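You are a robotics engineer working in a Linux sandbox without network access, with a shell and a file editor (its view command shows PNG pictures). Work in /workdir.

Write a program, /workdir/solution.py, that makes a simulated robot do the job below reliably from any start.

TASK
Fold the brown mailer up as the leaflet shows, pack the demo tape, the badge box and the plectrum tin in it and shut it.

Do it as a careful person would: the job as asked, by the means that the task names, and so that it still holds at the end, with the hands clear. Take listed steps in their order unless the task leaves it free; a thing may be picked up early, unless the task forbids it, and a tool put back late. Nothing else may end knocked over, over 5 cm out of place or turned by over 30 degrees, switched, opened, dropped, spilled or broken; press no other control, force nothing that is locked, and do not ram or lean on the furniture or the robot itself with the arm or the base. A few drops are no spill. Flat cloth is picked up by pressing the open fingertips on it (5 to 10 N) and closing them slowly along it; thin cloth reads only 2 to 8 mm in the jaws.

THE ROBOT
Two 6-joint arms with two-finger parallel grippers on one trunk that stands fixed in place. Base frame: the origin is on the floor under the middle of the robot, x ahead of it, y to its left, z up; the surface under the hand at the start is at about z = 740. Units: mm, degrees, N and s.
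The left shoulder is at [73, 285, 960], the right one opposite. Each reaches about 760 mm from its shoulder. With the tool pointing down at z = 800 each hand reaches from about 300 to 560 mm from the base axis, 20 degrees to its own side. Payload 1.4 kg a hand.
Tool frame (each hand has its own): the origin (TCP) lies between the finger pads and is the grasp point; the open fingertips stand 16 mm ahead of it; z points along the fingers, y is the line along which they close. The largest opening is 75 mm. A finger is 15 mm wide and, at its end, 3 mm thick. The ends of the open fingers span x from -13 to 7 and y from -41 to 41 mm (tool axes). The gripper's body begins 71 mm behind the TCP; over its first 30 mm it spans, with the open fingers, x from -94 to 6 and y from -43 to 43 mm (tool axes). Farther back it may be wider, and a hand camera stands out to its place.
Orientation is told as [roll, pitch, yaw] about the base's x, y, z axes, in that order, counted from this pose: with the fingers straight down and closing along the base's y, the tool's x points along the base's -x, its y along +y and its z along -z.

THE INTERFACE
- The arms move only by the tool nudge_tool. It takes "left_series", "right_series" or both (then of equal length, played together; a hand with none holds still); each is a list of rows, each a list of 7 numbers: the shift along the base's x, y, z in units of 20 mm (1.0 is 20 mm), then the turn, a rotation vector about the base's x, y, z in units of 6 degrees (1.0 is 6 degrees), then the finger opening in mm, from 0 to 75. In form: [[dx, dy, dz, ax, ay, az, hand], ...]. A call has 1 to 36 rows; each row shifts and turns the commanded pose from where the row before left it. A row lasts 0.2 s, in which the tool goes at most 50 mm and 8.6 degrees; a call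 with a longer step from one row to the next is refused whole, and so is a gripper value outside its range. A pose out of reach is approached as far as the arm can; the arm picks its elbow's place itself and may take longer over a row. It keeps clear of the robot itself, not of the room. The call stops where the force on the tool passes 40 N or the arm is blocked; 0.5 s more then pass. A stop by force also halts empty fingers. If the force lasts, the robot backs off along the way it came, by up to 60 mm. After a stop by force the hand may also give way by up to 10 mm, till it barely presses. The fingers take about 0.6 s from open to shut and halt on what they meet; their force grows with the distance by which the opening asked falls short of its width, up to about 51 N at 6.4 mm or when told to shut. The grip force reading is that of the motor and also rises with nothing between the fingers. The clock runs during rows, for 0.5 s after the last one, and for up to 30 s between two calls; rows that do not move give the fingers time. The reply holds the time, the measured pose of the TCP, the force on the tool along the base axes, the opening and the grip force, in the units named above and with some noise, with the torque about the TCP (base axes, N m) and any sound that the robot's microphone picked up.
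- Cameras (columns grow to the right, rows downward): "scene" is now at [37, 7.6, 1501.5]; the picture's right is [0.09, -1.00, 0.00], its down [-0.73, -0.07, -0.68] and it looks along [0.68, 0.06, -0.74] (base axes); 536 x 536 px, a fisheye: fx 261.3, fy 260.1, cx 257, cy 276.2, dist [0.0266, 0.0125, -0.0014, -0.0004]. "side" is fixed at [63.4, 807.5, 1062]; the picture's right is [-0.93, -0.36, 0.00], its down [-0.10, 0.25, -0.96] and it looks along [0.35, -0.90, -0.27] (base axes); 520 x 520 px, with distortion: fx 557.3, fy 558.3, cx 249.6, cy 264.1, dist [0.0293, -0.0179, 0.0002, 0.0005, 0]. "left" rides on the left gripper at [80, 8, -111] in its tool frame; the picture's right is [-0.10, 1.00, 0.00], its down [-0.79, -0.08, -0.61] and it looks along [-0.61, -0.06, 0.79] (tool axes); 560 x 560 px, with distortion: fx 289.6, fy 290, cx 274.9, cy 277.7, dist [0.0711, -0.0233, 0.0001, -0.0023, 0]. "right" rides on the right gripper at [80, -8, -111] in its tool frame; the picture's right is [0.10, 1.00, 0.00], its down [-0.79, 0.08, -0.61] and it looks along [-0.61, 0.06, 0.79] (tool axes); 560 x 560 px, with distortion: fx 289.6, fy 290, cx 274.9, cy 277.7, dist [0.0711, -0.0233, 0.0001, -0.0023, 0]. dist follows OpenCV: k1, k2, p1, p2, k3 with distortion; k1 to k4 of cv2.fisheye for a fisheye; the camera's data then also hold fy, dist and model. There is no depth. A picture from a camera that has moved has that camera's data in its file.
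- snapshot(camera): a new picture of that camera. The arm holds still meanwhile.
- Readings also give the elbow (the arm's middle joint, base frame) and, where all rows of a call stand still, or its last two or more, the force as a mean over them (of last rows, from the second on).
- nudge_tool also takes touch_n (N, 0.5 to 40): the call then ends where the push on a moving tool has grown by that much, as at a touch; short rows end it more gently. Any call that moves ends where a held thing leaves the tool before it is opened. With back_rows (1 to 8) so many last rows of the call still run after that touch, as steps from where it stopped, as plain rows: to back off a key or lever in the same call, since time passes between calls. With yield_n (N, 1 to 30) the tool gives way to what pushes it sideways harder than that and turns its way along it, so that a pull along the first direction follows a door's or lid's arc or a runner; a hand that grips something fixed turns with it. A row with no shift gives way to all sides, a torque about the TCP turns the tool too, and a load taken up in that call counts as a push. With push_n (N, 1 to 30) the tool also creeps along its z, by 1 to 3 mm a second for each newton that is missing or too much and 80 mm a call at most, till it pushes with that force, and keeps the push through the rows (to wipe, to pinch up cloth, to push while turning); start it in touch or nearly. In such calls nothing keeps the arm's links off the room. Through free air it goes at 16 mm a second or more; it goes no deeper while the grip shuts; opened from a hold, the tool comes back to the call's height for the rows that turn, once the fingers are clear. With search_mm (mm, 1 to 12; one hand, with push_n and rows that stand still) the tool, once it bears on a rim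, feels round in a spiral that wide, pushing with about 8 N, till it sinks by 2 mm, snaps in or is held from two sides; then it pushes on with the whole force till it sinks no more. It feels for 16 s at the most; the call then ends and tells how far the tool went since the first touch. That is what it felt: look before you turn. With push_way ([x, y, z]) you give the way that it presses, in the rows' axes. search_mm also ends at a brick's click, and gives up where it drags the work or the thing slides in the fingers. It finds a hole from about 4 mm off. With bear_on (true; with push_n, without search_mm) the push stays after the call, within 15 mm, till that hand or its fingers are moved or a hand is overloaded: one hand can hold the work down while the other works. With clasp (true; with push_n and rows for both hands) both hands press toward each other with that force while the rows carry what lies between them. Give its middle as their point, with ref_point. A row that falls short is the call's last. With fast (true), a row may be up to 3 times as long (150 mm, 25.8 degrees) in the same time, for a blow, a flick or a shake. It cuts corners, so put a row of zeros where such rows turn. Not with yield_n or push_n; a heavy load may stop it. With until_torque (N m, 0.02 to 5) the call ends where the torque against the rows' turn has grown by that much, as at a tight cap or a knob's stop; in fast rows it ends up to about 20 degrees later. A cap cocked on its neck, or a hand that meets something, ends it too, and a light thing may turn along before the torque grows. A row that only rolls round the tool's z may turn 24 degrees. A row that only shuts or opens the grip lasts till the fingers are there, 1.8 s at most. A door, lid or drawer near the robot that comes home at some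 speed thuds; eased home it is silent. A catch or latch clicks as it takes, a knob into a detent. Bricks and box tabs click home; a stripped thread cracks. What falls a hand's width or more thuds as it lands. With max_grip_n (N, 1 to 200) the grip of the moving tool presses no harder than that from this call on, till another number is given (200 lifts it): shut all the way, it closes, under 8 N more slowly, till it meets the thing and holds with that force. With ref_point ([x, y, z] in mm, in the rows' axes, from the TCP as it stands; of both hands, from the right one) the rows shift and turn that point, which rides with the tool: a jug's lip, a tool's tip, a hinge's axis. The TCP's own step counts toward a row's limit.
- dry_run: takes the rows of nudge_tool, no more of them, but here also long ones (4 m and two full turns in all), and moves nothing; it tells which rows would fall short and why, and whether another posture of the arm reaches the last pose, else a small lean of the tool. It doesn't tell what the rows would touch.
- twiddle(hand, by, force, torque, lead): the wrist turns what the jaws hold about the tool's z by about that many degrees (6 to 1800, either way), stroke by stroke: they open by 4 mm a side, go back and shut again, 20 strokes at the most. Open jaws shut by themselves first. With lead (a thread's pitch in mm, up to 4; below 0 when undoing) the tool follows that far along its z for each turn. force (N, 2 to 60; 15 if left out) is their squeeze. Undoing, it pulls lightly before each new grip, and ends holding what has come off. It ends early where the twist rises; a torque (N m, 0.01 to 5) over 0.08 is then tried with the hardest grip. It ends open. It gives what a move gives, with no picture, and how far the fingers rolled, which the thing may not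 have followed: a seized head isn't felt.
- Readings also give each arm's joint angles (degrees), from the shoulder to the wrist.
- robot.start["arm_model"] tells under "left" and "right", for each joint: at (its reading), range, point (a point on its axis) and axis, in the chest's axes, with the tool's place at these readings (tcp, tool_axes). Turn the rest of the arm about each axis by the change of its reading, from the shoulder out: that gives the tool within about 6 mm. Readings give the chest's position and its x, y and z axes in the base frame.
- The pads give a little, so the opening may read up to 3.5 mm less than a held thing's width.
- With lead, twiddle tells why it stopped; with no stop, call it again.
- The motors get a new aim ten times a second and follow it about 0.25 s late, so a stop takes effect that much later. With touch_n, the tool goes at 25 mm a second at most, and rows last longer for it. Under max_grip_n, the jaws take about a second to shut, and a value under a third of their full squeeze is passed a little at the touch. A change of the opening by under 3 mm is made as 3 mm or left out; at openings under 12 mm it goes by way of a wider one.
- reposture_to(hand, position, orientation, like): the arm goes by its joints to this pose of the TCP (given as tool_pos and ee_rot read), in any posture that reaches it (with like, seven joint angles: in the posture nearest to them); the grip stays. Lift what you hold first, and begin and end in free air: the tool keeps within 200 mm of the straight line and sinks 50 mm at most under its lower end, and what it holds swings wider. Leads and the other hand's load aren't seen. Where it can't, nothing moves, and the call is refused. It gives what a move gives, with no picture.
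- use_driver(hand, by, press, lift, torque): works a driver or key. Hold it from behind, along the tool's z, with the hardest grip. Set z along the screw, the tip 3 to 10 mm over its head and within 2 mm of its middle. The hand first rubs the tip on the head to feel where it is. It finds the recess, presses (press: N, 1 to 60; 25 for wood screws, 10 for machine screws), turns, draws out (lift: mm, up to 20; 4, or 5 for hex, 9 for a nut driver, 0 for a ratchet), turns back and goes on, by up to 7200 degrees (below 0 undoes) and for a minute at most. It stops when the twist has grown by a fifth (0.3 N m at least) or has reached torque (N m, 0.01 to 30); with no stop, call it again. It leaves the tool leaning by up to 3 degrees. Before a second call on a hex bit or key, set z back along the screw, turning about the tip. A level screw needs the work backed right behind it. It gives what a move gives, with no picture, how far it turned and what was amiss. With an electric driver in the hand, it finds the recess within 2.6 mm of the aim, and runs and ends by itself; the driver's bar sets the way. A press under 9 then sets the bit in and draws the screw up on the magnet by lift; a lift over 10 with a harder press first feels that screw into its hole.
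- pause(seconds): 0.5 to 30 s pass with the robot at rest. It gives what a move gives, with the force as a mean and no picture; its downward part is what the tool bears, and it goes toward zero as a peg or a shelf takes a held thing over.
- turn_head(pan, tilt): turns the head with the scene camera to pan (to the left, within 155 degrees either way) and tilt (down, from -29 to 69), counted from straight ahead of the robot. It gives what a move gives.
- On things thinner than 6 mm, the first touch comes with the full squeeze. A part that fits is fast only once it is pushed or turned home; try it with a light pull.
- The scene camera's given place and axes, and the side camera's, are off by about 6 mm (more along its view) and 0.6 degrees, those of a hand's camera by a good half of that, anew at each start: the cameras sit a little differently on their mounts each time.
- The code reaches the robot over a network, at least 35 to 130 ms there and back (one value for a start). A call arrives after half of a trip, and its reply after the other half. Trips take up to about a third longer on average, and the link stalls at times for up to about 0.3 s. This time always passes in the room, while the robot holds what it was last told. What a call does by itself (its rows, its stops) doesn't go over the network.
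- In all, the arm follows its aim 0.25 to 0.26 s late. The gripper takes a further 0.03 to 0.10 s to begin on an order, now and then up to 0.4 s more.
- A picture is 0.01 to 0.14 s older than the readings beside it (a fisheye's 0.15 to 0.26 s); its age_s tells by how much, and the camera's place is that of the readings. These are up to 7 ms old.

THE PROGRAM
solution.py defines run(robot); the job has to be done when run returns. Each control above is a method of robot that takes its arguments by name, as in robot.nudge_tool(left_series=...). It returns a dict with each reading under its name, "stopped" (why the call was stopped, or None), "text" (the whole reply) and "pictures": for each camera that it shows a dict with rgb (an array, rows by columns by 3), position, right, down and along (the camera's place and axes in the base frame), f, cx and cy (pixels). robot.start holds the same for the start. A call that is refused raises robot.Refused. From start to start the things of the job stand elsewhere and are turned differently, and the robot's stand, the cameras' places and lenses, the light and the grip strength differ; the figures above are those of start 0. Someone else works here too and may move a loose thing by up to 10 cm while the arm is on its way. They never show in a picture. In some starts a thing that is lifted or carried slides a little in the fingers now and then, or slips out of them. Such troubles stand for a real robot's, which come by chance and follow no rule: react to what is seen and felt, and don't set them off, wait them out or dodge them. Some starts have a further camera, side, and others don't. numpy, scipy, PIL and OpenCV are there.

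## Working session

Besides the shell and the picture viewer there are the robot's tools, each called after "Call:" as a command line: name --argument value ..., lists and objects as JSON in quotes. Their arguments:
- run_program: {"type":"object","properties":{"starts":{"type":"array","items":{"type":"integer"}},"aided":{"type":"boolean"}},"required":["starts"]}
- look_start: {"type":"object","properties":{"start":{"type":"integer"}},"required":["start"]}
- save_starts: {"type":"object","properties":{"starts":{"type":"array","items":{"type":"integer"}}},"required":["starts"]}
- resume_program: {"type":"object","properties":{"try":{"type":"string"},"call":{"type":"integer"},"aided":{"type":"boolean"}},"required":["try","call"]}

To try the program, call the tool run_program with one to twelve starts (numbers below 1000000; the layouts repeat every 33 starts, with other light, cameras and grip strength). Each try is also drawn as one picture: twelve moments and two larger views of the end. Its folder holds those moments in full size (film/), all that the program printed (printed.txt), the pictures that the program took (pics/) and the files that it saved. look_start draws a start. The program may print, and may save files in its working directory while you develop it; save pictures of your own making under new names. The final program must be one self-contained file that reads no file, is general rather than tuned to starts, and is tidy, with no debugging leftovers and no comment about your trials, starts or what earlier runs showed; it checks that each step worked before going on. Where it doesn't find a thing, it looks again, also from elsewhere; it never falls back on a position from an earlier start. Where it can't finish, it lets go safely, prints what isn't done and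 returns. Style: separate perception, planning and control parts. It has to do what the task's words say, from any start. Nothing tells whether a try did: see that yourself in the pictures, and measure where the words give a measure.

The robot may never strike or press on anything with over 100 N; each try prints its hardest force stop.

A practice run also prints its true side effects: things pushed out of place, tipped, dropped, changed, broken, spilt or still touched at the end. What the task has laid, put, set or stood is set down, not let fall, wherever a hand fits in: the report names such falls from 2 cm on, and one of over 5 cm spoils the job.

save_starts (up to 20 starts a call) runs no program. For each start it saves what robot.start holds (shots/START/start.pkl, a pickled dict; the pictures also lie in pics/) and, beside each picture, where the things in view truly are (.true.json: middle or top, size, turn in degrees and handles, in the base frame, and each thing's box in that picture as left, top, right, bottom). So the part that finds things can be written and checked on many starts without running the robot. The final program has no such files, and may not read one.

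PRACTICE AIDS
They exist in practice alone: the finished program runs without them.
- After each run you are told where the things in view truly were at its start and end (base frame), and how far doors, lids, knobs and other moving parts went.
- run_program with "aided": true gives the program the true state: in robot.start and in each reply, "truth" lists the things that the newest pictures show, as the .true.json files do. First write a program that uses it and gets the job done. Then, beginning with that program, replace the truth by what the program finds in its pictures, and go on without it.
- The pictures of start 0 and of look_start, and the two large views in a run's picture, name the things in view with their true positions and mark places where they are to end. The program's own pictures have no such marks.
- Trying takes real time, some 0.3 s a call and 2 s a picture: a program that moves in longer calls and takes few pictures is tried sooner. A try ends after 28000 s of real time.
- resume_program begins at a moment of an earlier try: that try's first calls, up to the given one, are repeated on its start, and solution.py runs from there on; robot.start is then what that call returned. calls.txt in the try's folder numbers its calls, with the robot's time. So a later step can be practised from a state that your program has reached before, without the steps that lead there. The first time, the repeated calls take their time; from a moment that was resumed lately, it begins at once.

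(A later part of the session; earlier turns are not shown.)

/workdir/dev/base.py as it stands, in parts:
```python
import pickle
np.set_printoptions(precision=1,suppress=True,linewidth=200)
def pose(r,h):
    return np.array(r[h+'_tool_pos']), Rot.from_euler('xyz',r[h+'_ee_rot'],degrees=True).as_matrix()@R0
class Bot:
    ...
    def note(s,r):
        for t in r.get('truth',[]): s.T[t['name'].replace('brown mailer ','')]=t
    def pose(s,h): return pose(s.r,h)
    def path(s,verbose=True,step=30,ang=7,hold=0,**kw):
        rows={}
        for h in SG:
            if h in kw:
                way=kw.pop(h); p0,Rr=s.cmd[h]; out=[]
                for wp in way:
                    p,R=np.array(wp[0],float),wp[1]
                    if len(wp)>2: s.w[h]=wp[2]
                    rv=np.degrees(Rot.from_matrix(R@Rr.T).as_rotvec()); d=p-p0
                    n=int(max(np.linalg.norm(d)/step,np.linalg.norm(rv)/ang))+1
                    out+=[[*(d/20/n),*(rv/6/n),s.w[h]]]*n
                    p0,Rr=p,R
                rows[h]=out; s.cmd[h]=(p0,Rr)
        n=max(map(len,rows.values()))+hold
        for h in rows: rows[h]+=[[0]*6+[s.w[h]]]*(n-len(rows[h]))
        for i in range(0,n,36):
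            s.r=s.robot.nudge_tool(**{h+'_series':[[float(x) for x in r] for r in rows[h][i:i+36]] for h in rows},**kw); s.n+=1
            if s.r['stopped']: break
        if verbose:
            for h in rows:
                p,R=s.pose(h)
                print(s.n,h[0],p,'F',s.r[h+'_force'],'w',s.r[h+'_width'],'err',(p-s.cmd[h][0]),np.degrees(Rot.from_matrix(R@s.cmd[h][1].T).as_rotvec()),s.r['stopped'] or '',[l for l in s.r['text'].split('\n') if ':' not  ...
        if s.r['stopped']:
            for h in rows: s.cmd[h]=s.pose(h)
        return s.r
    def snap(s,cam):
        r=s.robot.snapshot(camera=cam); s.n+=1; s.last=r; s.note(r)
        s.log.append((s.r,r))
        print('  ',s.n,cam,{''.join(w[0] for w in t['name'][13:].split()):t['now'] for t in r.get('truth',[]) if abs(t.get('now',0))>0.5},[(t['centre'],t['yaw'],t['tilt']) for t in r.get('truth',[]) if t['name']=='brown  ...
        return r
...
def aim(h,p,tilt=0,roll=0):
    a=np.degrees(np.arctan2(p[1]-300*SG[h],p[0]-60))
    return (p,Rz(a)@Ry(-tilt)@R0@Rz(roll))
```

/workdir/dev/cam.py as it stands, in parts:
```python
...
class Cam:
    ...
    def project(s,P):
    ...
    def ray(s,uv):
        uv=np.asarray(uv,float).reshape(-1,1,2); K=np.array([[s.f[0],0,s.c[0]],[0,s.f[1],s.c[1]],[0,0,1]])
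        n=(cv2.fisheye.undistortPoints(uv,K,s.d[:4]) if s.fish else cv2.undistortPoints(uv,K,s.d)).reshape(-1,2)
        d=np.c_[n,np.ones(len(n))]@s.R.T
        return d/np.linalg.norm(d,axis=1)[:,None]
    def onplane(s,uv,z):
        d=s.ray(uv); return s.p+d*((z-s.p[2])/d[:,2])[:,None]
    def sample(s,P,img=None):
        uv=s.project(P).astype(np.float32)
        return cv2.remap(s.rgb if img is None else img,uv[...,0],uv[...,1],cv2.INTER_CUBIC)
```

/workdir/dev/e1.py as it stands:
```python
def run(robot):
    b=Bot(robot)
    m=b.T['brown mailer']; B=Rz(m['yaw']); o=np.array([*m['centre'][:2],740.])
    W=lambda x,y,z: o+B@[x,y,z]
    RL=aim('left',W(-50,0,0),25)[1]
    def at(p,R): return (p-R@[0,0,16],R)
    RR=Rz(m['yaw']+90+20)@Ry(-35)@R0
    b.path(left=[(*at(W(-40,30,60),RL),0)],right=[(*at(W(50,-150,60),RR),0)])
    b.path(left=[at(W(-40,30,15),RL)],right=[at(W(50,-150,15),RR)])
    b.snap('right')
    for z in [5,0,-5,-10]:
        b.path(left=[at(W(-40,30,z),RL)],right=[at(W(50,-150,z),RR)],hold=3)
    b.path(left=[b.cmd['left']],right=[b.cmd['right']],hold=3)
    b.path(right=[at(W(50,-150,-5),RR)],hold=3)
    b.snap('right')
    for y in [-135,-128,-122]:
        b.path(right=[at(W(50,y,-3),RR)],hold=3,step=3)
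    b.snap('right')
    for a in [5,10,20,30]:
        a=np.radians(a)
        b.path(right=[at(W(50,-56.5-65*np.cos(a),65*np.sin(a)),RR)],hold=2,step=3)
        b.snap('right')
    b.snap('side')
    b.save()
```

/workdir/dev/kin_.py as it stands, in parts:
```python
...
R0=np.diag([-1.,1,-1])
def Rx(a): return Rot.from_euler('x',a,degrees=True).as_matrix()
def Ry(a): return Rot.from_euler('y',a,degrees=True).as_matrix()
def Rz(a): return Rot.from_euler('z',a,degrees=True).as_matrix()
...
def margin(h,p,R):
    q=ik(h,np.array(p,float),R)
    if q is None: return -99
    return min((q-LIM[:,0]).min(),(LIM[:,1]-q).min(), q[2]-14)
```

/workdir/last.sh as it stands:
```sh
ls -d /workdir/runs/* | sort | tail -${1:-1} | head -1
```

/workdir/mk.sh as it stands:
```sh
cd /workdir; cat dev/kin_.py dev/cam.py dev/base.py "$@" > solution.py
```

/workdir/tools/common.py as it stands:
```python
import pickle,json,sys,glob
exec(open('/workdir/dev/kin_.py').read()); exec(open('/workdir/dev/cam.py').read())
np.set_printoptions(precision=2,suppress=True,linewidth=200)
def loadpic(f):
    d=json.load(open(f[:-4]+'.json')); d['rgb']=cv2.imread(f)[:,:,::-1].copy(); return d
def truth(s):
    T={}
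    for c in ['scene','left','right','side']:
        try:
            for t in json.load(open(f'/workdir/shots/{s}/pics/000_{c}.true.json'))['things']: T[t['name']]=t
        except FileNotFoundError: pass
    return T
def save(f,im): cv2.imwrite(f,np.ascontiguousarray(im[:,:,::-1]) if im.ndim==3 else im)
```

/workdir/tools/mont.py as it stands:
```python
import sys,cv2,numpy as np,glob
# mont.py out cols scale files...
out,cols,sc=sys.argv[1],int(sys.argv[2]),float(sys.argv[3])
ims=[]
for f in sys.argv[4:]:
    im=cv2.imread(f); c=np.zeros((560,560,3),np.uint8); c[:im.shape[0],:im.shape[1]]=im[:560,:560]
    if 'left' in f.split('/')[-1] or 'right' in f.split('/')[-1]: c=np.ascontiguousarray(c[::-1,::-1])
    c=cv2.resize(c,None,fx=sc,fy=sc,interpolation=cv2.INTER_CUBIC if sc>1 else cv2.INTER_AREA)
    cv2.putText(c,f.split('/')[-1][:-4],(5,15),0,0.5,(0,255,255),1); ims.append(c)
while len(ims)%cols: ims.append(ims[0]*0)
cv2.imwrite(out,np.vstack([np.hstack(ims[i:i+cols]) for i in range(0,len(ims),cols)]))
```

View /workdir/tmp/m.png

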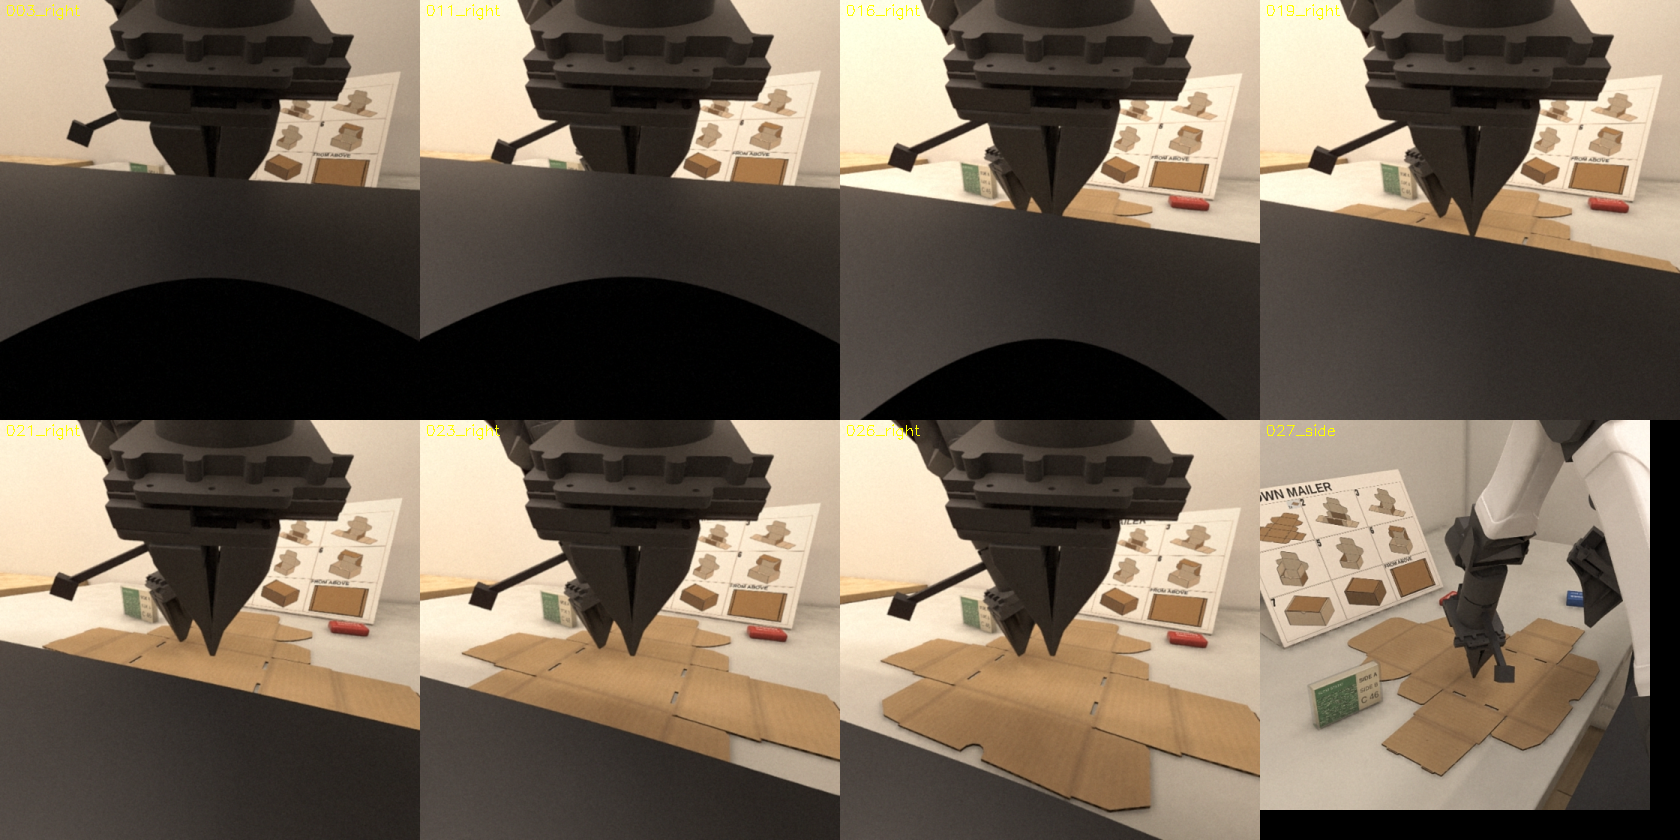

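```bash
cd /workdir; cat > tmp/a.py <<'E'
exec(open('tools/common.py').read())
sd=Cam(loadpic('shots/0/pics/000_side.png')); sc=Cam(loadpic('runs/003_start0/pics/010_scene.png'))
g=sc.rgb.mean(-1)
for u in [200,250,300]:
    v=380+np.argmax(g[380:,u]<80); 
    for z in [820,840,850,860]: print(u,v,z,sc.onplane([u,v-.5],z))
for z in [820,840,850,860]: print(z,sd.onplane([[309,390],[372,285]],z))
d=sd.ray([[307,463]])[0]; p=sd.onplane([[309,390]],845)[0]; t=(p[1]-sd.p[1])/d[1]; print(sd.p+t*d)
# gripper silhouettes
P='runs/004_start0/pics/'
L=pickle.load(open('runs/004_start0/log.pkl','rb'))
out=[]
for f,pos,rot,ax in [('033_side',[300.4,330.4,901.1],[-0.3,-0.5,0.2],0),('030_side',[300.4,328.9,901.6],[1.0,-0.3,-0.9],0),('036_side',[299.4,331.3,901.4],[0,0.2,69.1],1),('038_side',[298.4,329.8,899.7],[0.1,0.3,70.5],1)]:
    c=Cam(loadpic(P+f+'.png')); R=Rot.from_euler('xyz',rot,degrees=True).as_matrix()@R0
    k=2
    U,V=np.meshgrid(np.arange(-130,110,1/k),np.arange(-260,40,1/k))
    Q=np.stack([U,0*U+(-38 if f=='030_side' else 0)*-1,V],-1) if ax==0 else np.stack([0*U,U,V],-1)
    im=c.sample(Q@R.T+pos); im=(255*(im/255.)**0.6).astype(np.uint8)
    for x in range(-120,110,10):
        for y in range(-260,40,10): cv2.circle(im,((x+130)*k,(y+260)*k),2 if x%50==0 and y%50==0 else 1,(255,0,0) if x%50==0 and y%50==0 else (0,255,255),-1)
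    out.append(im)
save('tmp/m.png',np.hstack(out))
E
python3 tmp/a.py
```

```text
200 412 820 [[176.89 167.27 820.  ]]
200 412 840 [[172.78 162.58 840.  ]]
200 412 850 [[170.73 160.24 850.  ]]
200 412 860 [[168.68 157.89 860.  ]]
250 418 820 [[177.44  38.06 820.  ]]
250 418 840 [[173.32  37.16 840.  ]]
250 418 850 [[171.26  36.71 850.  ]]
250 418 860 [[169.2   36.27 860.  ]]
300 421 820 [[178.09 -88.32 820.  ]]
300 421 840 [[173.95 -85.51 840.  ]]
300 421 850 [[171.88 -84.1  850.  ]]
300 421 860 [[169.81 -82.69 860.  ]]
820 [[176.38 365.64 820.  ]
 [174.02  31.18 820.  ]]
840 [[167.05 402.16 840.  ]
 [164.88  95.34 840.  ]]
850 [[162.38 420.42 850.  ]
 [160.3  127.42 850.  ]]
860 [[157.71 438.68 860.  ]
 [155.73 159.5  860.  ]]
[164.59 411.29 777.97]
```

View /workdir/tmp/m.png

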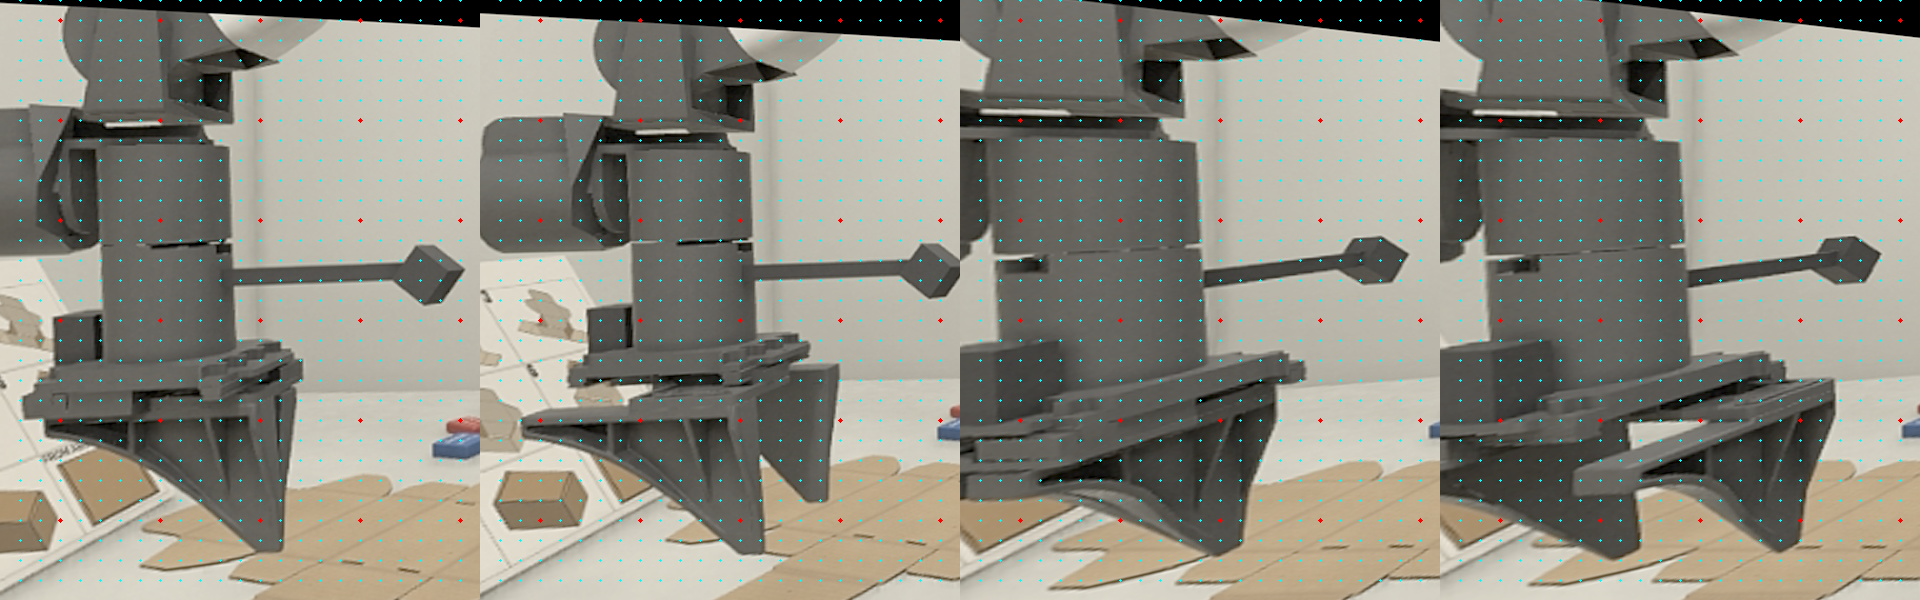

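```bash
cd /workdir; python3 - <<'E'
s=open('dev/base.py').read()
s=s.replace("import pickle\n","import pickle,builtins\n_LOG=open('log.txt','w')\ndef print(*a,**k): builtins.print(*a,**k,file=_LOG,flush=True)\n")
s=s.replace("[l for l in s.r['text'].split('\\n') if ':' not in l or 'reach' in l or 'sound' in l or 'heard' in l] or '')","[l[-110:] for l in s.r['text'].split('\\n') if ':' not in l or 'reach' in l or 'sound' in l or 'heard' in l] or '')")
open('dev/base.py','w').write(s)
s=open('dev/e1.py').read()
s=s.replace("RR=Rz(m['yaw']+90+20)@Ry(-35)@R0","RR=Rz(m['yaw']+90+40)@Ry(-30)@R0").replace("W(-40,30,","W(-60,20,")
open('dev/e1.py','w').write(s)
E
sh mk.sh dev/e1.py; cat > show.sh <<'E'
cd /workdir; R=$(sh last.sh); cut -c1-260 $R/log.txt | tail -${3:-80}; python3 tools/mont.py tmp/m.png ${1:-4} ${2:-0.75} $(ls $R/pics/*png | grep -v 000_ | tail -${4:-16})
E
```

```text
(no output)
```

Call:
run_program --starts '[31]' --aided true

```text
start 31: the program ran to its end; ended at 24 s after 23 calls; force stops 0; side effects: mo box is still touched; picture: runs/006_start31/film.png
truly, at the start (base frame, mm): brown mailer middle [425.0, -23.0, 741.0], turned -86.0 degrees; demo tape middle [535.0, 317.0, 775.0], turned -55.0 degrees; brown mailer inside top [429.0, -23.0, 743.0], turned -86.0 degrees; badge box middle [358.0, -341.0, 749.0], turned 90.0 degrees; plectrum tin middle [563.0, -209.0, 748.0], turned 96.0 degrees; brown mailer left front ear middle [326.0, 82.0, 741.0], turned to -0.0 degrees (shut 90.0, open 0.0); brown mailer left outer wall middle [416.0, 104.0, 741.0], turned to -0.0 degrees (shut 90.0, open 0.0); brown mailer left wall top middle [413.0, 144.0, 741.0], turned to 0.0 degrees (shut 90.0, open 0.0); brown mailer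 front wall middle [333.0, -30.0, 741.0], turned to -0.0 degrees (shut 90.0, open 0.0); brown mailer left inner wall middle [410.0, 183.0, 741.0], turned to 0.0 degrees (shut 90.0, open 0.0); brown mailer right front ear middle [342.0, -142.0, 741.0], turned to -0.0 degrees (shut 90.0, open 0.0); brown mailer right inner wall middle [441.0, -229.0, 741.0], turned to 0.0 degrees (shut 90.0, open 0.0); brown mailer right wall top middle [438.0, -190.0, 741.0], turned to 0.0 degrees (shut 90.0, open 0.0); brown mailer right outer wall middle [435.0, -150.0, 741.0], turned to -0.0 degrees (shut 90.0, open 0.0); brown mailer left back ear middle [508.0, 96.0, 741.0], turned to 0.0 degrees (shut 90.0, open 0.0); brown mailer back wall middle [518.0, -16.0, 741.0], turned to -0.0 degrees (shut 90.0, open 0.0)
truly, at the end (base frame, mm): brown mailer middle [426.0, -23.0, 741.0], turned -86.0 degrees; demo tape middle [535.0, 317.0, 775.0], turned -55.0 degrees; brown mailer inside top [430.0, -23.0, 743.0], turned -86.0 degrees; badge box middle [358.0, -341.0, 749.0], turned 90.0 degrees; plectrum tin middle [563.0, -209.0, 748.0], turned 96.0 degrees; brown mailer left outer wall middle [416.0, 104.0, 741.0], turned to 0.0 degrees (shut 90.0, open 0.0); brown mailer right front ear middle [342.0, -143.0, 742.0], turned to -0.0 degrees (shut 90.0, open 0.0); brown mailer front wall middle [333.0, -30.0, 742.0], turned to 0.0 degrees (shut 90.0, open 0.0); brown mailer left back ear middle [509.0, 96.0, 742.0], turned to 0.0 degrees (shut 90.0, open 0.0); brown mailer back wall middle [519.0, -17.0, 741.0], turned to 0.0 degrees (shut 90.0, open 0.0); brown mailer left wall top middle [413.0, 143.0, 742.0], turned to -0.0 degrees (shut 90.0, open 0.0); brown mailer left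 front ear middle [326.0, 82.0, 742.0], turned to 0.0 degrees (shut 90.0, open 0.0); brown mailer left inner wall middle [411.0, 183.0, 742.0], turned to -0.0 degrees (shut 90.0, open 0.0); brown mailer right outer wall middle [435.0, -151.0, 742.0], turned to -0.0 degrees (shut 90.0, open 0.0); brown mailer right wall top middle [438.0, -190.0, 742.0], turned to -0.0 degrees (shut 90.0, open 0.0); brown mailer left lid wing middle [601.0, 96.0, 742.0], turned to 0.0 degrees (shut 90.0, open 0.0)
truly, parts that move: brown mailer left front ear turns from 90 (shut) to 0 (open) degrees: -0 at the start, -0 to -0 on the way, 0 at the end; brown mailer left outer wall turns from 90 (shut) to 0 (open) degrees: -0 at the start, -0 to -0 on the way, 0 at the end; brown mailer left wall top turns from 90 (shut) to 0 (open) degrees: 0 at the start, 0 to 0 on the way, -0 at the end; brown mailer front wall turns from 90 (shut) to 0 (open) degrees: -0 at the start, -0 to -0 on the way, 0 at the end; brown mailer left inner wall turns from 90 (shut) to 0 (open) degrees: 0 at the start, 0 to 0 on the way, -0 at the end; brown mailer right front ear turns from 90 (shut) to 0 (open) degrees: -0 at the start, -0 to -0 on the way, -0 at the end; brown mailer right inner wall turns from 90 (shut) to 0 (open) degrees: 0 at the start, 0 to 0 on the way, 0 at the end; brown mailer right wall top turns from 90 (shut) to 0 (open) degrees: 0 at the start, 0 to 0 on the way, -0 at the end
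```

```bash
sh /workdir/show.sh
```

```text
1 l [437.   41.2 820.8] F [0.5, -0.9, -0.8] w 0.0 err [ 1.6 -1.1  6.3] [-0.2 -0.9  0.5]  
1 r [277.4 -87.9 817.9] F [-0.8, -0.2, 2.1] w 0.0 err [4.3 1.  4. ] [ 0.7 -0.1 -0.6]  
2 l [438.2  39.9 777.7] F [-0.2, -0.1, 2.0] w 0.0 err [ 2.8 -2.4  8.2] [-0.3 -0.9  0.5]  
2 r [276.1 -86.2 773.6] F [0.7, -0.4, 0.8] w 0.0 err [3.  2.7 4.7] [ 0.7 -0.2 -0.4]  
   3 right {} [([425.0, -23.0, 741.0], -86.0, 0)]
4 l [437.4  40.5 765.8] F [-0.8, 0.4, 1.3] w 0.0 err [ 2.  -1.8  6.3] [-0.1 -0.8  0.5]  
4 r [275.4 -87.2 763.4] F [-0.9, 0.2, 1.5] w 0.0 err [2.3 1.7 4.5] [ 0.5 -0.  -0.3]  
5 l [437.6  40.4 762.4] F [-0.8, 0.2, 1.3] w 0.0 err [ 2.2 -1.9  7.9] [-0.1 -0.8  0.5]  
5 r [275.8 -86.8 762.1] F [-3.5, -2.0, 11.4] w 0.0 err [2.7 2.1 8.2] [ 0.5 -0.2 -0.3]  
6 l [437.7  40.4 761.9] F [-2.7, 0.1, 5.5] w 0.0 err [ 2.3 -1.9 12.4] [-0.2 -0.9  0.5]  
6 r [275.5 -86.6 761.6] F [-6.1, -5.1, 24.0] w 0.0 err [ 2.4  2.3 12.7] [ 0.6 -0.3 -0.3]  
7 l [437.7  40.3 761.7] F [-2.9, 0.9, 7.3] w 0.0 err [ 2.3 -2.  17.2] [-0.2 -0.9  0.5]  
7 r [275.4 -86.7 761. ] F [-8.9, -8.4, 30.8] w 0.0 err [ 2.3  2.2 17.1] [ 0.7 -0.3 -0.3]  
8 l [437.7  40.3 761.7] F [-2.7, 1.1, 8.6] w 0.0 err [ 2.3 -2.  17.2] [-0.2 -0.9  0.5]  
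8 r [275.4 -86.7 761. ] F [-7.9, -8.6, 31.1] w 0.0 err [ 2.3  2.2 17.1] [ 0.7 -0.3 -0.2]  
9 r [275.5 -86.7 761.5] F [-6.3, -6.0, 23.9] w 0.0 err [ 2.4  2.2 12.6] [ 0.7 -0.3 -0.3]  
   10 right {} [([425.0, -23.0, 741.0], -86.0, 0)]
11 r [278.1 -88.4 761.3] F [-8.8, -6.2, 23.0] w 0.0 err [-10.   -0.5  10.4] [ 0.2  1.3 -0.1]  
12 r [278.8 -88.9 760.9] F [-10.2, -6.5, 24.9] w 0.0 err [-16.2  -1.5  10. ] [0.  2.8 0.2]  
13 r [279.6 -89.  760.4] F [-10.6, -6.2, 26.6] w 0.0 err [-21.4  -2.1   9.5] [-0.1  3.9  0.3]  
   14 right {} [([425.0, -23.0, 741.0], -86.0, 0)]
15 r [280.1 -89.1 761.2] F [-7.5, -2.6, 10.3] w 0.0 err [-21.7  -2.2   1.7] [-0.2  4.3  0.6]  
   16 right {} [([426.0, -23.0, 741.0], -86.0, 0)]
17 r [295.2 -87.1 766.2] F [-0.9, 0.1, 1.2] w 0.0 err [-7.3 -0.3  1.1] [ 0.1  1.1 -0. ]  
   18 right {} [([426.0, -23.0, 741.0], -86.0, 0)]
19 r [299.8 -86.  771. ] F [-1.0, 0.1, -0.7] w 0.0 err [-5.6  0.6 -5.1] [0.  0.9 0.1]  
   20 right {} [([426.0, -23.0, 741.0], -86.0, 0)]
21 r [305.8 -86.2 781.1] F [-0.9, 0.8, -1.6] w 0.0 err [-4.4  0.1 -5.3] [-0.2  0.7 -0. ]  
   22 right {} [([426.0, -23.0, 741.0], -86.0, 0)]
   23 side {} [([426.0, -23.0, 741.0], -86.0, 0)]
```

View /workdir/tmp/m.png

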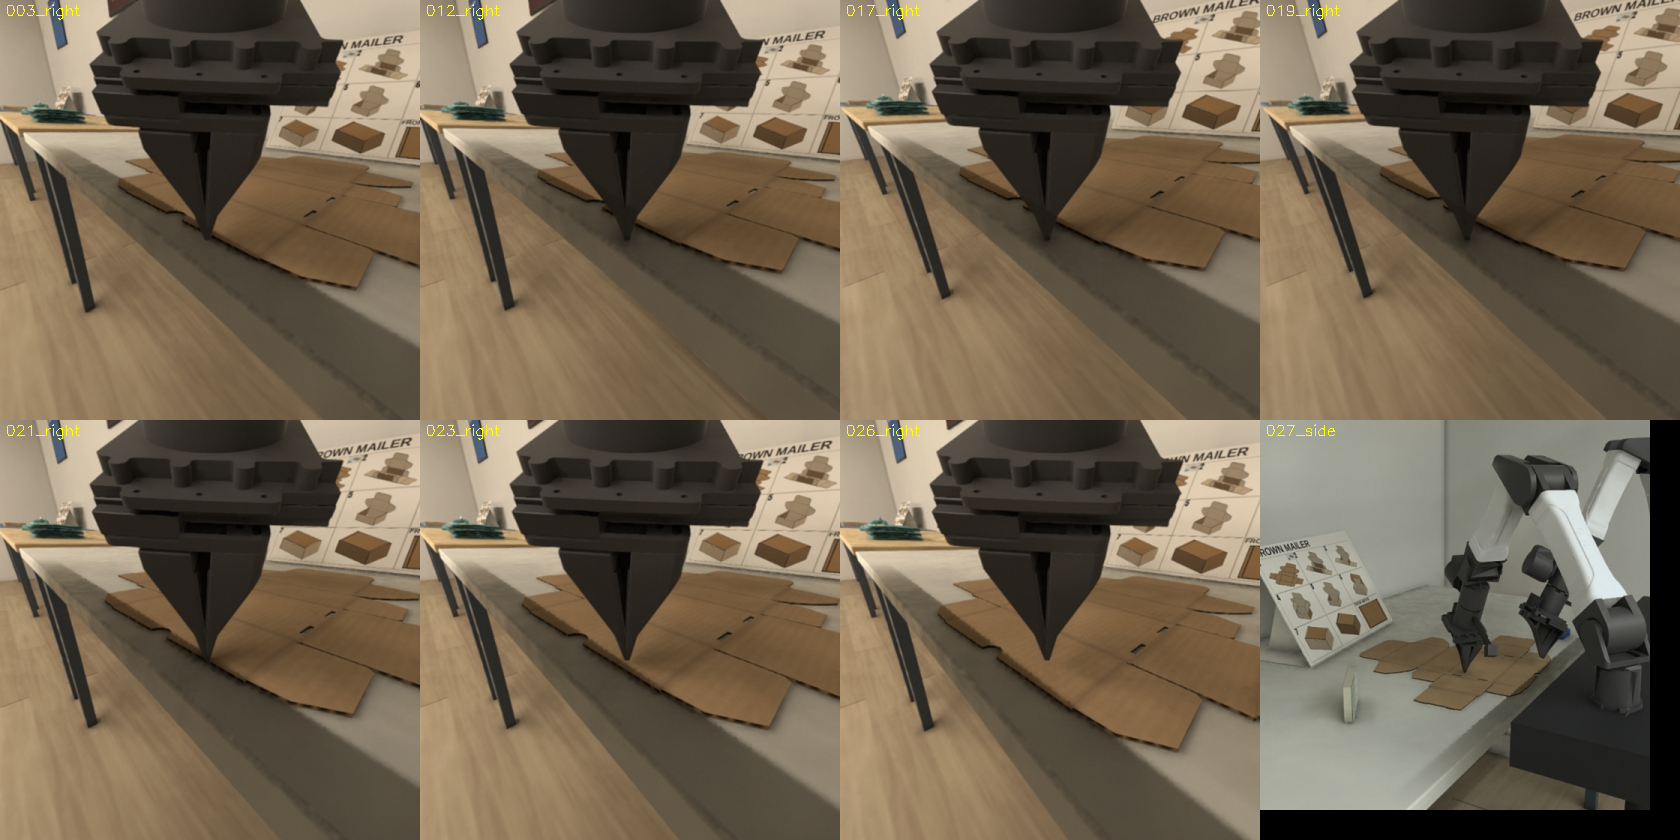

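```bash
cd /workdir; python3 - <<'E'
s=open('dev/base.py').read()
s=s.replace("""        if s.r['stopped']:
            for h in rows: s.cmd[h]=s.pose(h)""","""            print('      ',tr(s.r))
        s.note(s.r)
        if s.r['stopped']:
            for h in rows: s.cmd[h]=s.pose(h)""")
a=s.index("        print('  ',s.n,cam,"); b=s.index("\n",a)
s=s[:a]+"        print('  ',s.n,cam,tr(r))"+s[b:]
s+='''
def tr(r):
    return ' '.join([''.join(w[0] for w in t['name'][13:].split())+'=%.0f'%t['now'] for t in r.get('truth',[]) if abs(t.get('now',0))>0.5]+[str((t['centre'],t['yaw'],t['tilt'])).replace('.0','') for t in r.get('truth',[]) if t['name']=='brown mailer'])
'''
open('dev/base.py','w').write(s)
E
cat > dev/e1.py <<'E'
def run(robot):
    b=Bot(robot)
    m=b.T['brown mailer']; B=Rz(m['yaw']); o=np.array([*m['centre'][:2],740.])
    W=lambda x,y,z: o+B@[x,y,z]
    RL=aim('left',W(-50,0,0),25)[1]
    def at(p,R): return (p-R@[0,0,16],R)
    RR=Rz(m['yaw']+90+40)@Ry(-30)@R0
    b.path(left=[(*at(W(-60,30,60),RL),0),at(W(-60,30,15),RL)],right=[(*at(W(50,-140,60),RR),0),at(W(50,-140,15),RR)])
    b.path(left=[at(W(-60,30,-15),RL)],right=[at(W(50,-140,3),RR)],hold=3,step=4)
    b.snap('right')
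    for y in [-130,-120,-112]:
        b.path(right=[at(W(50,y,4),RR)],hold=1,step=3)
    b.snap('right')
    def arc(a,r): a=np.radians(a); return at(W(50,-56.5-r*np.cos(a),4+r*np.sin(a)),RR)
    for a in [5,10,20,30,40]:
        b.path(right=[arc(a,56)],hold=1,step=3)
    b.snap('right')
    b.path(right=[arc(40,100)],hold=1)
    b.r=robot.pause(seconds=5); print(tr(b.r))
    b.snap('right')
    b.path(right=[arc(5,100),arc(5,60)],step=10)
    for a in [30,60,75,90]:
        b.path(right=[arc(a,55)],hold=1,step=8)
    b.snap('right')
    b.path(right=[arc(60,55),arc(30,60),arc(30,90)],hold=1,step=10)
    b.r=robot.pause(seconds=5); print(tr(b.r))
    b.r=robot.pause(seconds=20); print(tr(b.r))
    b.snap('side')
    b.save()
E
sh mk.sh dev/e1.py
```

```text
(no output)
```

Call:
run_program --starts '[31]' --aided true

```text
start 31: the program ran to its end; ended at 60 s after 26 calls; force stops 0; side effects: mo box is still touched; picture: runs/007_start31/film.png
truly, at the start (base frame, mm): brown mailer middle [425.0, -23.0, 741.0], turned -86.0 degrees; demo tape middle [535.0, 317.0, 775.0], turned -55.0 degrees; brown mailer inside top [429.0, -23.0, 743.0], turned -86.0 degrees; badge box middle [358.0, -341.0, 749.0], turned 90.0 degrees; plectrum tin middle [563.0, -209.0, 748.0], turned 96.0 degrees; brown mailer left front ear middle [326.0, 82.0, 741.0], turned to -0.0 degrees (shut 90.0, open 0.0); brown mailer left outer wall middle [416.0, 104.0, 741.0], turned to -0.0 degrees (shut 90.0, open 0.0); brown mailer left wall top middle [413.0, 144.0, 741.0], turned to 0.0 degrees (shut 90.0, open 0.0); brown mailer front wall middle [333.0, -30.0, 741.0], turned to -0.0 degrees (shut 90.0, open 0.0); brown mailer left inner wall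 middle [410.0, 183.0, 741.0], turned to 0.0 degrees (shut 90.0, open 0.0); brown mailer right front ear middle [342.0, -142.0, 741.0], turned to -0.0 degrees (shut 90.0, open 0.0); brown mailer right inner wall middle [441.0, -229.0, 741.0], turned to 0.0 degrees (shut 90.0, open 0.0); brown mailer right wall top middle [438.0, -190.0, 741.0], turned to 0.0 degrees (shut 90.0, open 0.0); brown mailer right outer wall middle [435.0, -150.0, 741.0], turned to -0.0 degrees (shut 90.0, open 0.0); brown mailer left back ear middle [508.0, 96.0, 741.0], turned to 0.0 degrees (shut 90.0, open 0.0); brown mailer back wall middle [518.0, -16.0, 741.0], turned to -0.0 degrees (shut 90.0, open 0.0)
truly, at the end (base frame, mm): brown mailer middle [427.0, -24.0, 741.0], turned -86.0 degrees; demo tape middle [535.0, 317.0, 775.0], turned -55.0 degrees; brown mailer inside top [431.0, -24.0, 743.0], turned -86.0 degrees; badge box middle [358.0, -341.0, 749.0], turned 90.0 degrees; plectrum tin middle [563.0, -209.0, 748.0], turned 96.0 degrees; brown mailer left outer wall middle [417.0, 103.0, 741.0], turned to 0.0 degrees (shut 90.0, open 0.0); brown mailer left back ear middle [510.0, 95.0, 742.0], turned to 0.0 degrees (shut 90.0, open 0.0); brown mailer back wall middle [520.0, -17.0, 741.0], turned to 0.0 degrees (shut 90.0, open 0.0); brown mailer left wall top middle [414.0, 143.0, 742.0], turned to -0.0 degrees (shut 90.0, open 0.0); brown mailer right front ear middle [344.0, -143.0, 742.0], turned to 0.0 degrees (shut 90.0, open 0.0); brown mailer front wall middle [334.0, -31.0, 742.0], turned to -0.0 degrees (shut 90.0, open 0.0); brown mailer left front ear middle [327.0, 82.0, 742.0], turned to 0.0 degrees (shut 90.0, open 0.0); brown mailer left inner wall middle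 [412.0, 182.0, 742.0], turned to -0.0 degrees (shut 90.0, open 0.0); brown mailer left lid wing middle [602.0, 96.0, 741.0], turned to 0.0 degrees (shut 90.0, open 0.0); brown mailer lid middle [611.0, -10.0, 742.0], turned to -0.0 degrees (shut 90.0, open 0.0); brown mailer right back ear middle [526.0, -130.0, 742.0], turned to 0.0 degrees (shut 90.0, open 0.0)
truly, parts that move: brown mailer left front ear turns from 90 (shut) to 0 (open) degrees: -0 at the start, -0 to -0 on the way, 0 at the end; brown mailer left outer wall turns from 90 (shut) to 0 (open) degrees: -0 at the start, -0 to -0 on the way, 0 at the end; brown mailer left wall top turns from 90 (shut) to 0 (open) degrees: 0 at the start, 0 to 0 on the way, -0 at the end; brown mailer front wall turns from 90 (shut) to 0 (open) degrees: -0 at the start, -0 to -0 on the way, -0 at the end; brown mailer left inner wall turns from 90 (shut) to 0 (open) degrees: 0 at the start, 0 to 0 on the way, -0 at the end; brown mailer right front ear turns from 90 (shut) to 0 (open) degrees: -0 at the start, -0 to -0 on the way, 0 at the end; brown mailer right inner wall turns from 90 (shut) to 0 (open) degrees: 0 at the start, 0 to 0 on the way, 0 at the end; brown mailer right wall top turns from 90 (shut) to 0 (open) degrees: 0 at the start, 0 to 0 on the way, -0 at the end
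```

```bash
sh /workdir/show.sh 3 0.75
```

```text
1 l [448.1  40.8 777.4] F [0.0, -0.6, -0.7] w 0.0 err [ 2.8 -2.2  7.9] [-0.3 -0.7  0.3]  
1 r [287.1 -86.1 773. ] F [-0.6, 0.6, 2.0] w 0.0 err [4.  2.1 4.1] [ 0.6 -0.3 -0.6]  
       ([425, -23, 741], -86, 0)
2 l [448.4  40.2 761.4] F [-3.0, 1.5, 10.4] w 0.0 err [ 3.1 -2.8 21.9] [-0.4 -0.7  0.2]  
2 r [285.1 -86.8 762.1] F [0.3, -1.2, 4.1] w 0.0 err [2.  1.4 5.2] [ 0.5 -0.2 -0.5]  
       ([425, -23, 741], -86, 0)
   3 right ([425, -23, 741], -86, 0)
4 r [286.7 -88.5 761.9] F [-4.1, -1.9, 6.1] w 0.0 err [-6.3 -1.   4. ] [0.2 0.2 0. ]  
       ([425, -23, 741], -86, 0)
5 r [288.4 -89.2 761.6] F [-6.2, -3.7, 11.6] w 0.0 err [-14.6  -2.4   3.7] [-0.   2.4  0.2]  
       ([425, -23, 741], -86, 0)
6 r [289.5 -89.6 761.3] F [-7.9, -3.9, 14.2] w 0.0 err [-21.5  -3.4   3.4] [-0.4  4.1  0.5]  
       ([425, -23, 741], -86, 0)
   7 right ([425, -23, 741], -86, 0)
8 r [289.6 -89.6 761.7] F [-7.5, -2.3, 10.0] w 0.0 err [-21.1  -3.3  -1. ] [-0.4  4.1  0.6]  
       ([425, -23, 741], -86, 0)
9 r [298.4 -90.  764.3] F [-1.6, -0.9, 1.2] w 0.0 err [-13.   -3.8  -3.3] [-0.4  2.7  0.2]  
       ([426, -24, 741], -86, 0)
10 r [307.6 -86.2 771.8] F [-0.7, 1.0, 0.0] w 0.0 err [-6.3 -0.2 -5.2] [0.  1.1 0.1]  
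       ([426, -24, 741], -86, 0)
11 r [313.3 -86.7 781.1] F [-0.9, -0.1, -1.1] w 0.0 err [-4.7 -0.9 -4.8] [-0.1  0.7  0. ]  
       ([426, -24, 741], -86, 0)
12 r [318.3 -86.7 788.8] F [-0.2, 0.2, -0.6] w 0.0 err [-5.3 -1.3 -5.1] [-0.2  0.6 -0.1]  
       ([426, -24, 741], -86, 0)
   13 right ([426, -24, 741], -86, 0)
14 r [294.2 -86.4 821.5] F [1.4, -0.2, -0.5] w 0.0 err [ 4.2  1.3 -0.6] [ 0.4 -0.2  0. ]  
       ([426, -24, 741], -86, 0)
([426, -24, 741], -86, 0)
   15 right ([426, -24, 741], -86, 0)
16 r [273.9 -87.4 783. ] F [-0.4, 0.3, 1.6] w 0.0 err [-32.8  -0.9  19.9] [ 0.5 -0.2  0. ]  ["hed as far as the arm can: row 6 (row 6: the arm would meet the robot's body; short by 4.0 mm and 0.0 degrees)"]
       ([426, -24, 741], -86, 0)
17 r [279.6 -90.2 796.3] F [-0.4, 0.1, -1.1] w 0.0 err [-39.3  -4.5  10.9] [-0.5  0.2 -0.3]  
       ([426, -24, 741], -86, 0)
18 r [300.3 -88.1 815.1] F [0.0, 0.3, -0.7] w 0.0 err [-38.6  -3.8   9.6] [-0.6  0.3 -0.3]  
       ([426, -24, 741], -86, 0)
19 r [315.3 -85.6 825.9] F [-1.9, -0.4, 0.6] w 0.0 err [-36.9  -2.2  14.9] [-0.  -0.5 -0.4]  
       ([426, -24, 741], -86, 0)
20 r [328.9 -84.2 828.9] F [-0.7, -0.9, 0.4] w 0.0 err [-37.5  -1.8  16. ] [ 0.1 -0.6 -0.3]  
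       ([426, -24, 741], -86, 0)
   21 right ([426, -24, 741], -86, 0)
22 r [256.2 -87.6 818.8] F [1.0, 1.1, 0.1] w 0.0 err [-32.4   0.2  15.9] [ 0.4 -0.2  0. ]  
       ([426, -24, 741], -86, 0)
([426, -24, 741], -86, 0)
([427, -24, 741], -86, 0)
   23 side ([427, -24, 741], -86, 0)
```

View /workdir/tmp/m.png

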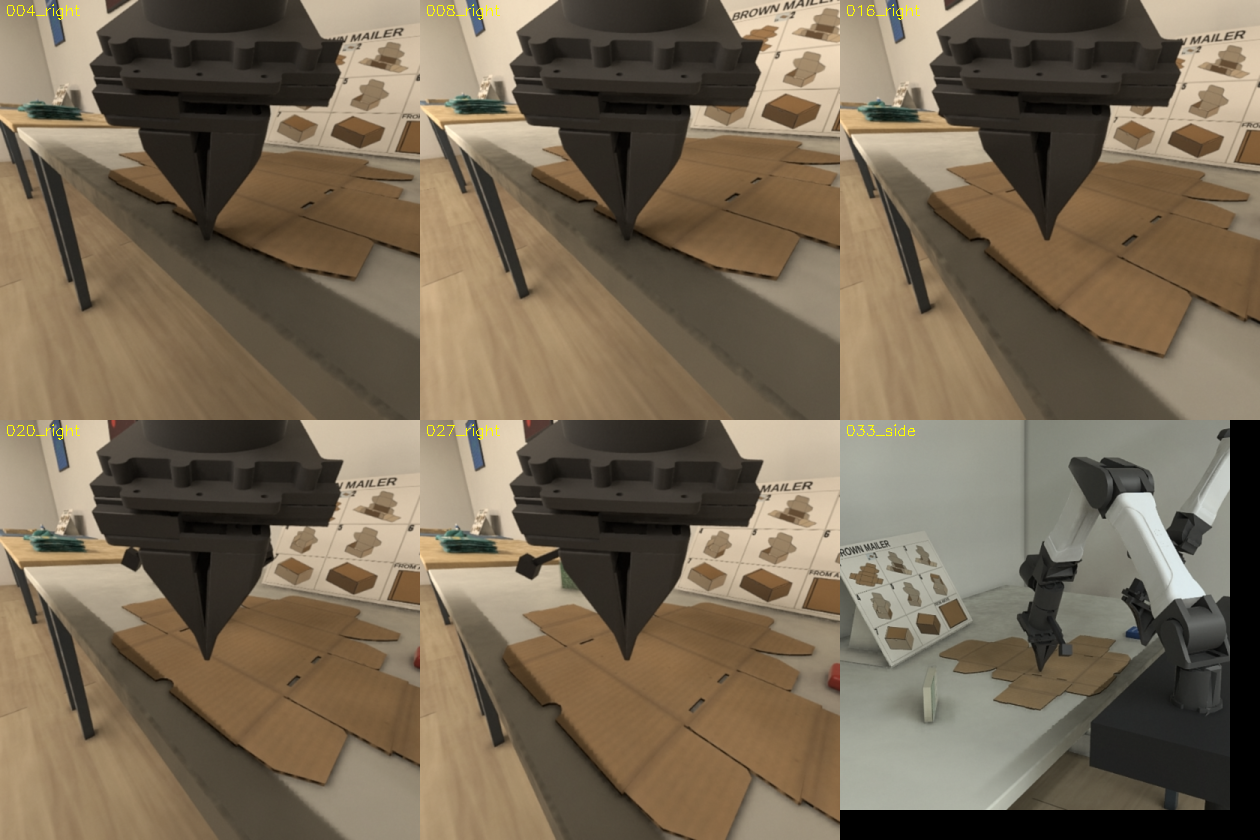

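```bash
cd /workdir; cat > dev/flat.py <<'E'
from scipy.optimize import least_squares
HALF=[(0,-119.7),(6.7,-122.6),(9.5,-129.5),(86.3,-129.5),(87.5,-128),(114.3,-125.8),(139.5,-112),(139.5,-64.3),(135.8,-60.3),(88,-60.3),(88,-58),(164,-58),(164.5,-54.2),(242.5,-51),(242.5,-41),(244.5,-38.5),(244.5,-21),(242.5,-19),(242.5,19),(244.5,21),(244.5,38.5),(242.5,41),(242.5,51),(164.5,54.2),(164,58),(88,58),(88,60.3),(135.8,60.3),(139.5,64.3),(139.5,112),(114.3,126),(87.5,128.5),(86,130.5),(79,131),(79,133.8),(90,135.5),(100,139),(111,146),(122.5,155.8),(133.8,168.8),(142.6,180.5),(142.6,212),(81.3,232.5),(80.5,240),(75.2,240.5),(75,282.5),(70,297),(60,303),(52,304.2),(0,304.2)]
POLY=np.array(HALF+[(-x,y) for x,y in HALF[::-1]][1:-1],float)
def _samples():
    pts=[];nrm=[]
    for a,b in zip(POLY,np.roll(POLY,-1,0)):
        L=np.linalg.norm(b-a)
        if L<9: continue
        for t in np.arange(3,L-2,4):
            p=a+(b-a)*t/L
            if 85<abs(p[0])<142 and 54<abs(p[1])<61: continue
            if abs(p[0])<100 and 125<p[1]<140: continue
            pts.append(p); d=(b-a)/L; nrm.append([d[1],-d[0]])
    return np.array(pts),np.array(nrm)
PTS,NRM=_samples()
def fitcam(c,B,o,keep=None,ranges=(25,20,12,6,3,3)):
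    pts,nrm=(PTS,NRM) if keep is None else (PTS[keep(PTS)],NRM[keep(PTS)])
    im=cv2.GaussianBlur(c.rgb.astype(np.float32),(0,0),0.6)
    br=(im[...,0]-im[...,2])/(im.sum(-1)+60); lum=im.mean(-1)
    dark=0.5*np.percentile(lum,80)
    p0,Rr=c.p.copy(),c.R.copy()
    x=np.zeros(6)
    def setp(x): c.p=p0+x[:3]; c.R=Rot.from_rotvec(x[3:]/57.3).as_matrix()@Rr
    W=lambda q,z=0: np.concatenate([q,np.zeros(q.shape[:-1]+(1,))+z],-1)@B.T+o
    for rng in ranges:
        uv0=c.project(W(pts)); n=c.project(W(pts+nrm[:,::-1]*[1,-1]))-uv0; n=n[:,::-1]*[1,-1]; n/=np.linalg.norm(n,axis=1)[:,None]+1e-9
        n*=np.sign((n*(c.project(W(pts+nrm))-uv0)).sum(1))[:,None]
        t=np.arange(-rng-4,rng+4.1,0.5)
        uv=(uv0[:,None]+n[:,None]*t[None,:,None]).astype(np.float32)
        v=cv2.remap(br,uv[...,0],uv[...,1],1); l=cv2.remap(lum,uv[...,0],uv[...,1],1)
        g=v[:,:-4]-v[:,4:]; g=np.where((l[:,:-4]>dark)&(np.roll(l,-12,1)[:,:-4]>dark),g,0); k=g.argmax(1); i=np.arange(len(k))
        ok=(g.max(1)>0.015)&(uv.min((1,2))>2)&(uv.max((1,2))<558)
        kk=np.clip(k,1,g.shape[1]-2); a,b_,d=g[i,kk-1],g[i,kk],g[i,kk+1]; sub=np.clip((a-d)/(2*(a-2*b_+d)-1e-9),-.5,.5)
        e=(uv[i,k+2]+n*sub[:,None]*.5)[ok]
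        def res(x):
            setp(x)
            return np.r_[((c.project(W(pts[ok]))-e)*n[ok]).sum(1),x[:3]/10,x[3:]/5]
        r=least_squares(res,x,loss='cauchy',f_scale=max(rng/8,.5)); x=r.x; setp(x)
    return x,int((abs(r.fun[:-6])<1).sum()),int(ok.sum())
def truepose(b,h,B,o,keep=None):
    r=b.snap(h); c=Cam(r['pictures'][h]); p0,R0_=c.p.copy(),c.R.copy()
    x,n,m=fitcam(c,B,o+[0,0,2.7],keep)
    p,R=b.pose(h); D=c.R@R0_.T
    return c.p+D@(p-p0),D@R,n,m
E
cat > dev/e1.py <<'E'
def run(robot):
    b=Bot(robot)
    m=b.T['brown mailer']; B=Rz(m['yaw']); o=np.array([*m['centre'][:2],740.])
    W=lambda x,y,z: o+B@[x,y,z]
    RL=aim('left',W(-50,0,0),25)[1]
    def at(p,R,t=[0,0,16]): return (p-R@t,R)
    b.path(left=[(*at(W(-60,30,60),RL),0),at(W(-60,30,15),RL)])
    b.path(left=[at(W(-60,30,-15),RL)],hold=3,step=4)
    tip=np.array([0,-38,16.])
    for tilt,push in [(15,18),(30,18),(5,18),(45,18)]:
        print('TILT',tilt)
        RR=Rz(m['yaw']+180)@Rx(tilt)@R0
        if (RR@tip)[0]>0: tip[1]*=-1; RR=Rz(m['yaw']+180)@Rx(-tilt)@R0
        if (RR@[0,0,1])[0]<0: RR=Rz(m['yaw']+180)@Rx(-tilt)@R0
        print(RR@[0,0,1],RR@tip,margin('right',*at(W(50,-135,15),RR,tip)))
        b.path(right=[(*at(W(50,-135,40),RR,tip),75),at(W(50,-135,12),RR,tip)],step=15)
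        p,R,n,k=truepose(b,'right',B,o)
        t=p+R@tip; d=t-(b.cmd['right'][0]+RR@tip); dr=t-(b.pose('right')[0]+b.pose('right')[1]@tip)
        print('tip',B.T@(t-o),'n',n,k,'true-read',dr,np.degrees(Rot.from_matrix(R@b.pose('right')[1].T).as_rotvec()))
        A=lambda y,z: at(W(50,y,z)-d,RR,tip)
        b.path(right=[A(-134,-1)],hold=2,step=4)
        b.path(right=[A(-130+push,0)],hold=1,step=4)
        p,R,n,k=truepose(b,'right',B,o); print('tip',B.T@(p+R@tip-o),n,k)
        def arc(a,r): a=np.radians(a); return A(-56.5-r*np.cos(a),4+r*np.sin(a))
        for a in [10,20,30]:
            b.path(right=[arc(a,73-push)],hold=1,step=3)
        b.snap('right')
        b.path(right=[arc(30,85)],hold=1)
        if b.T['front wall']['now']>3: break
    b.r=robot.pause(seconds=5); print(tr(b.r))
    b.snap('side')
    b.save()
E
sh mk.sh dev/flat.py dev/e1.py
```

```text
(no output)
```

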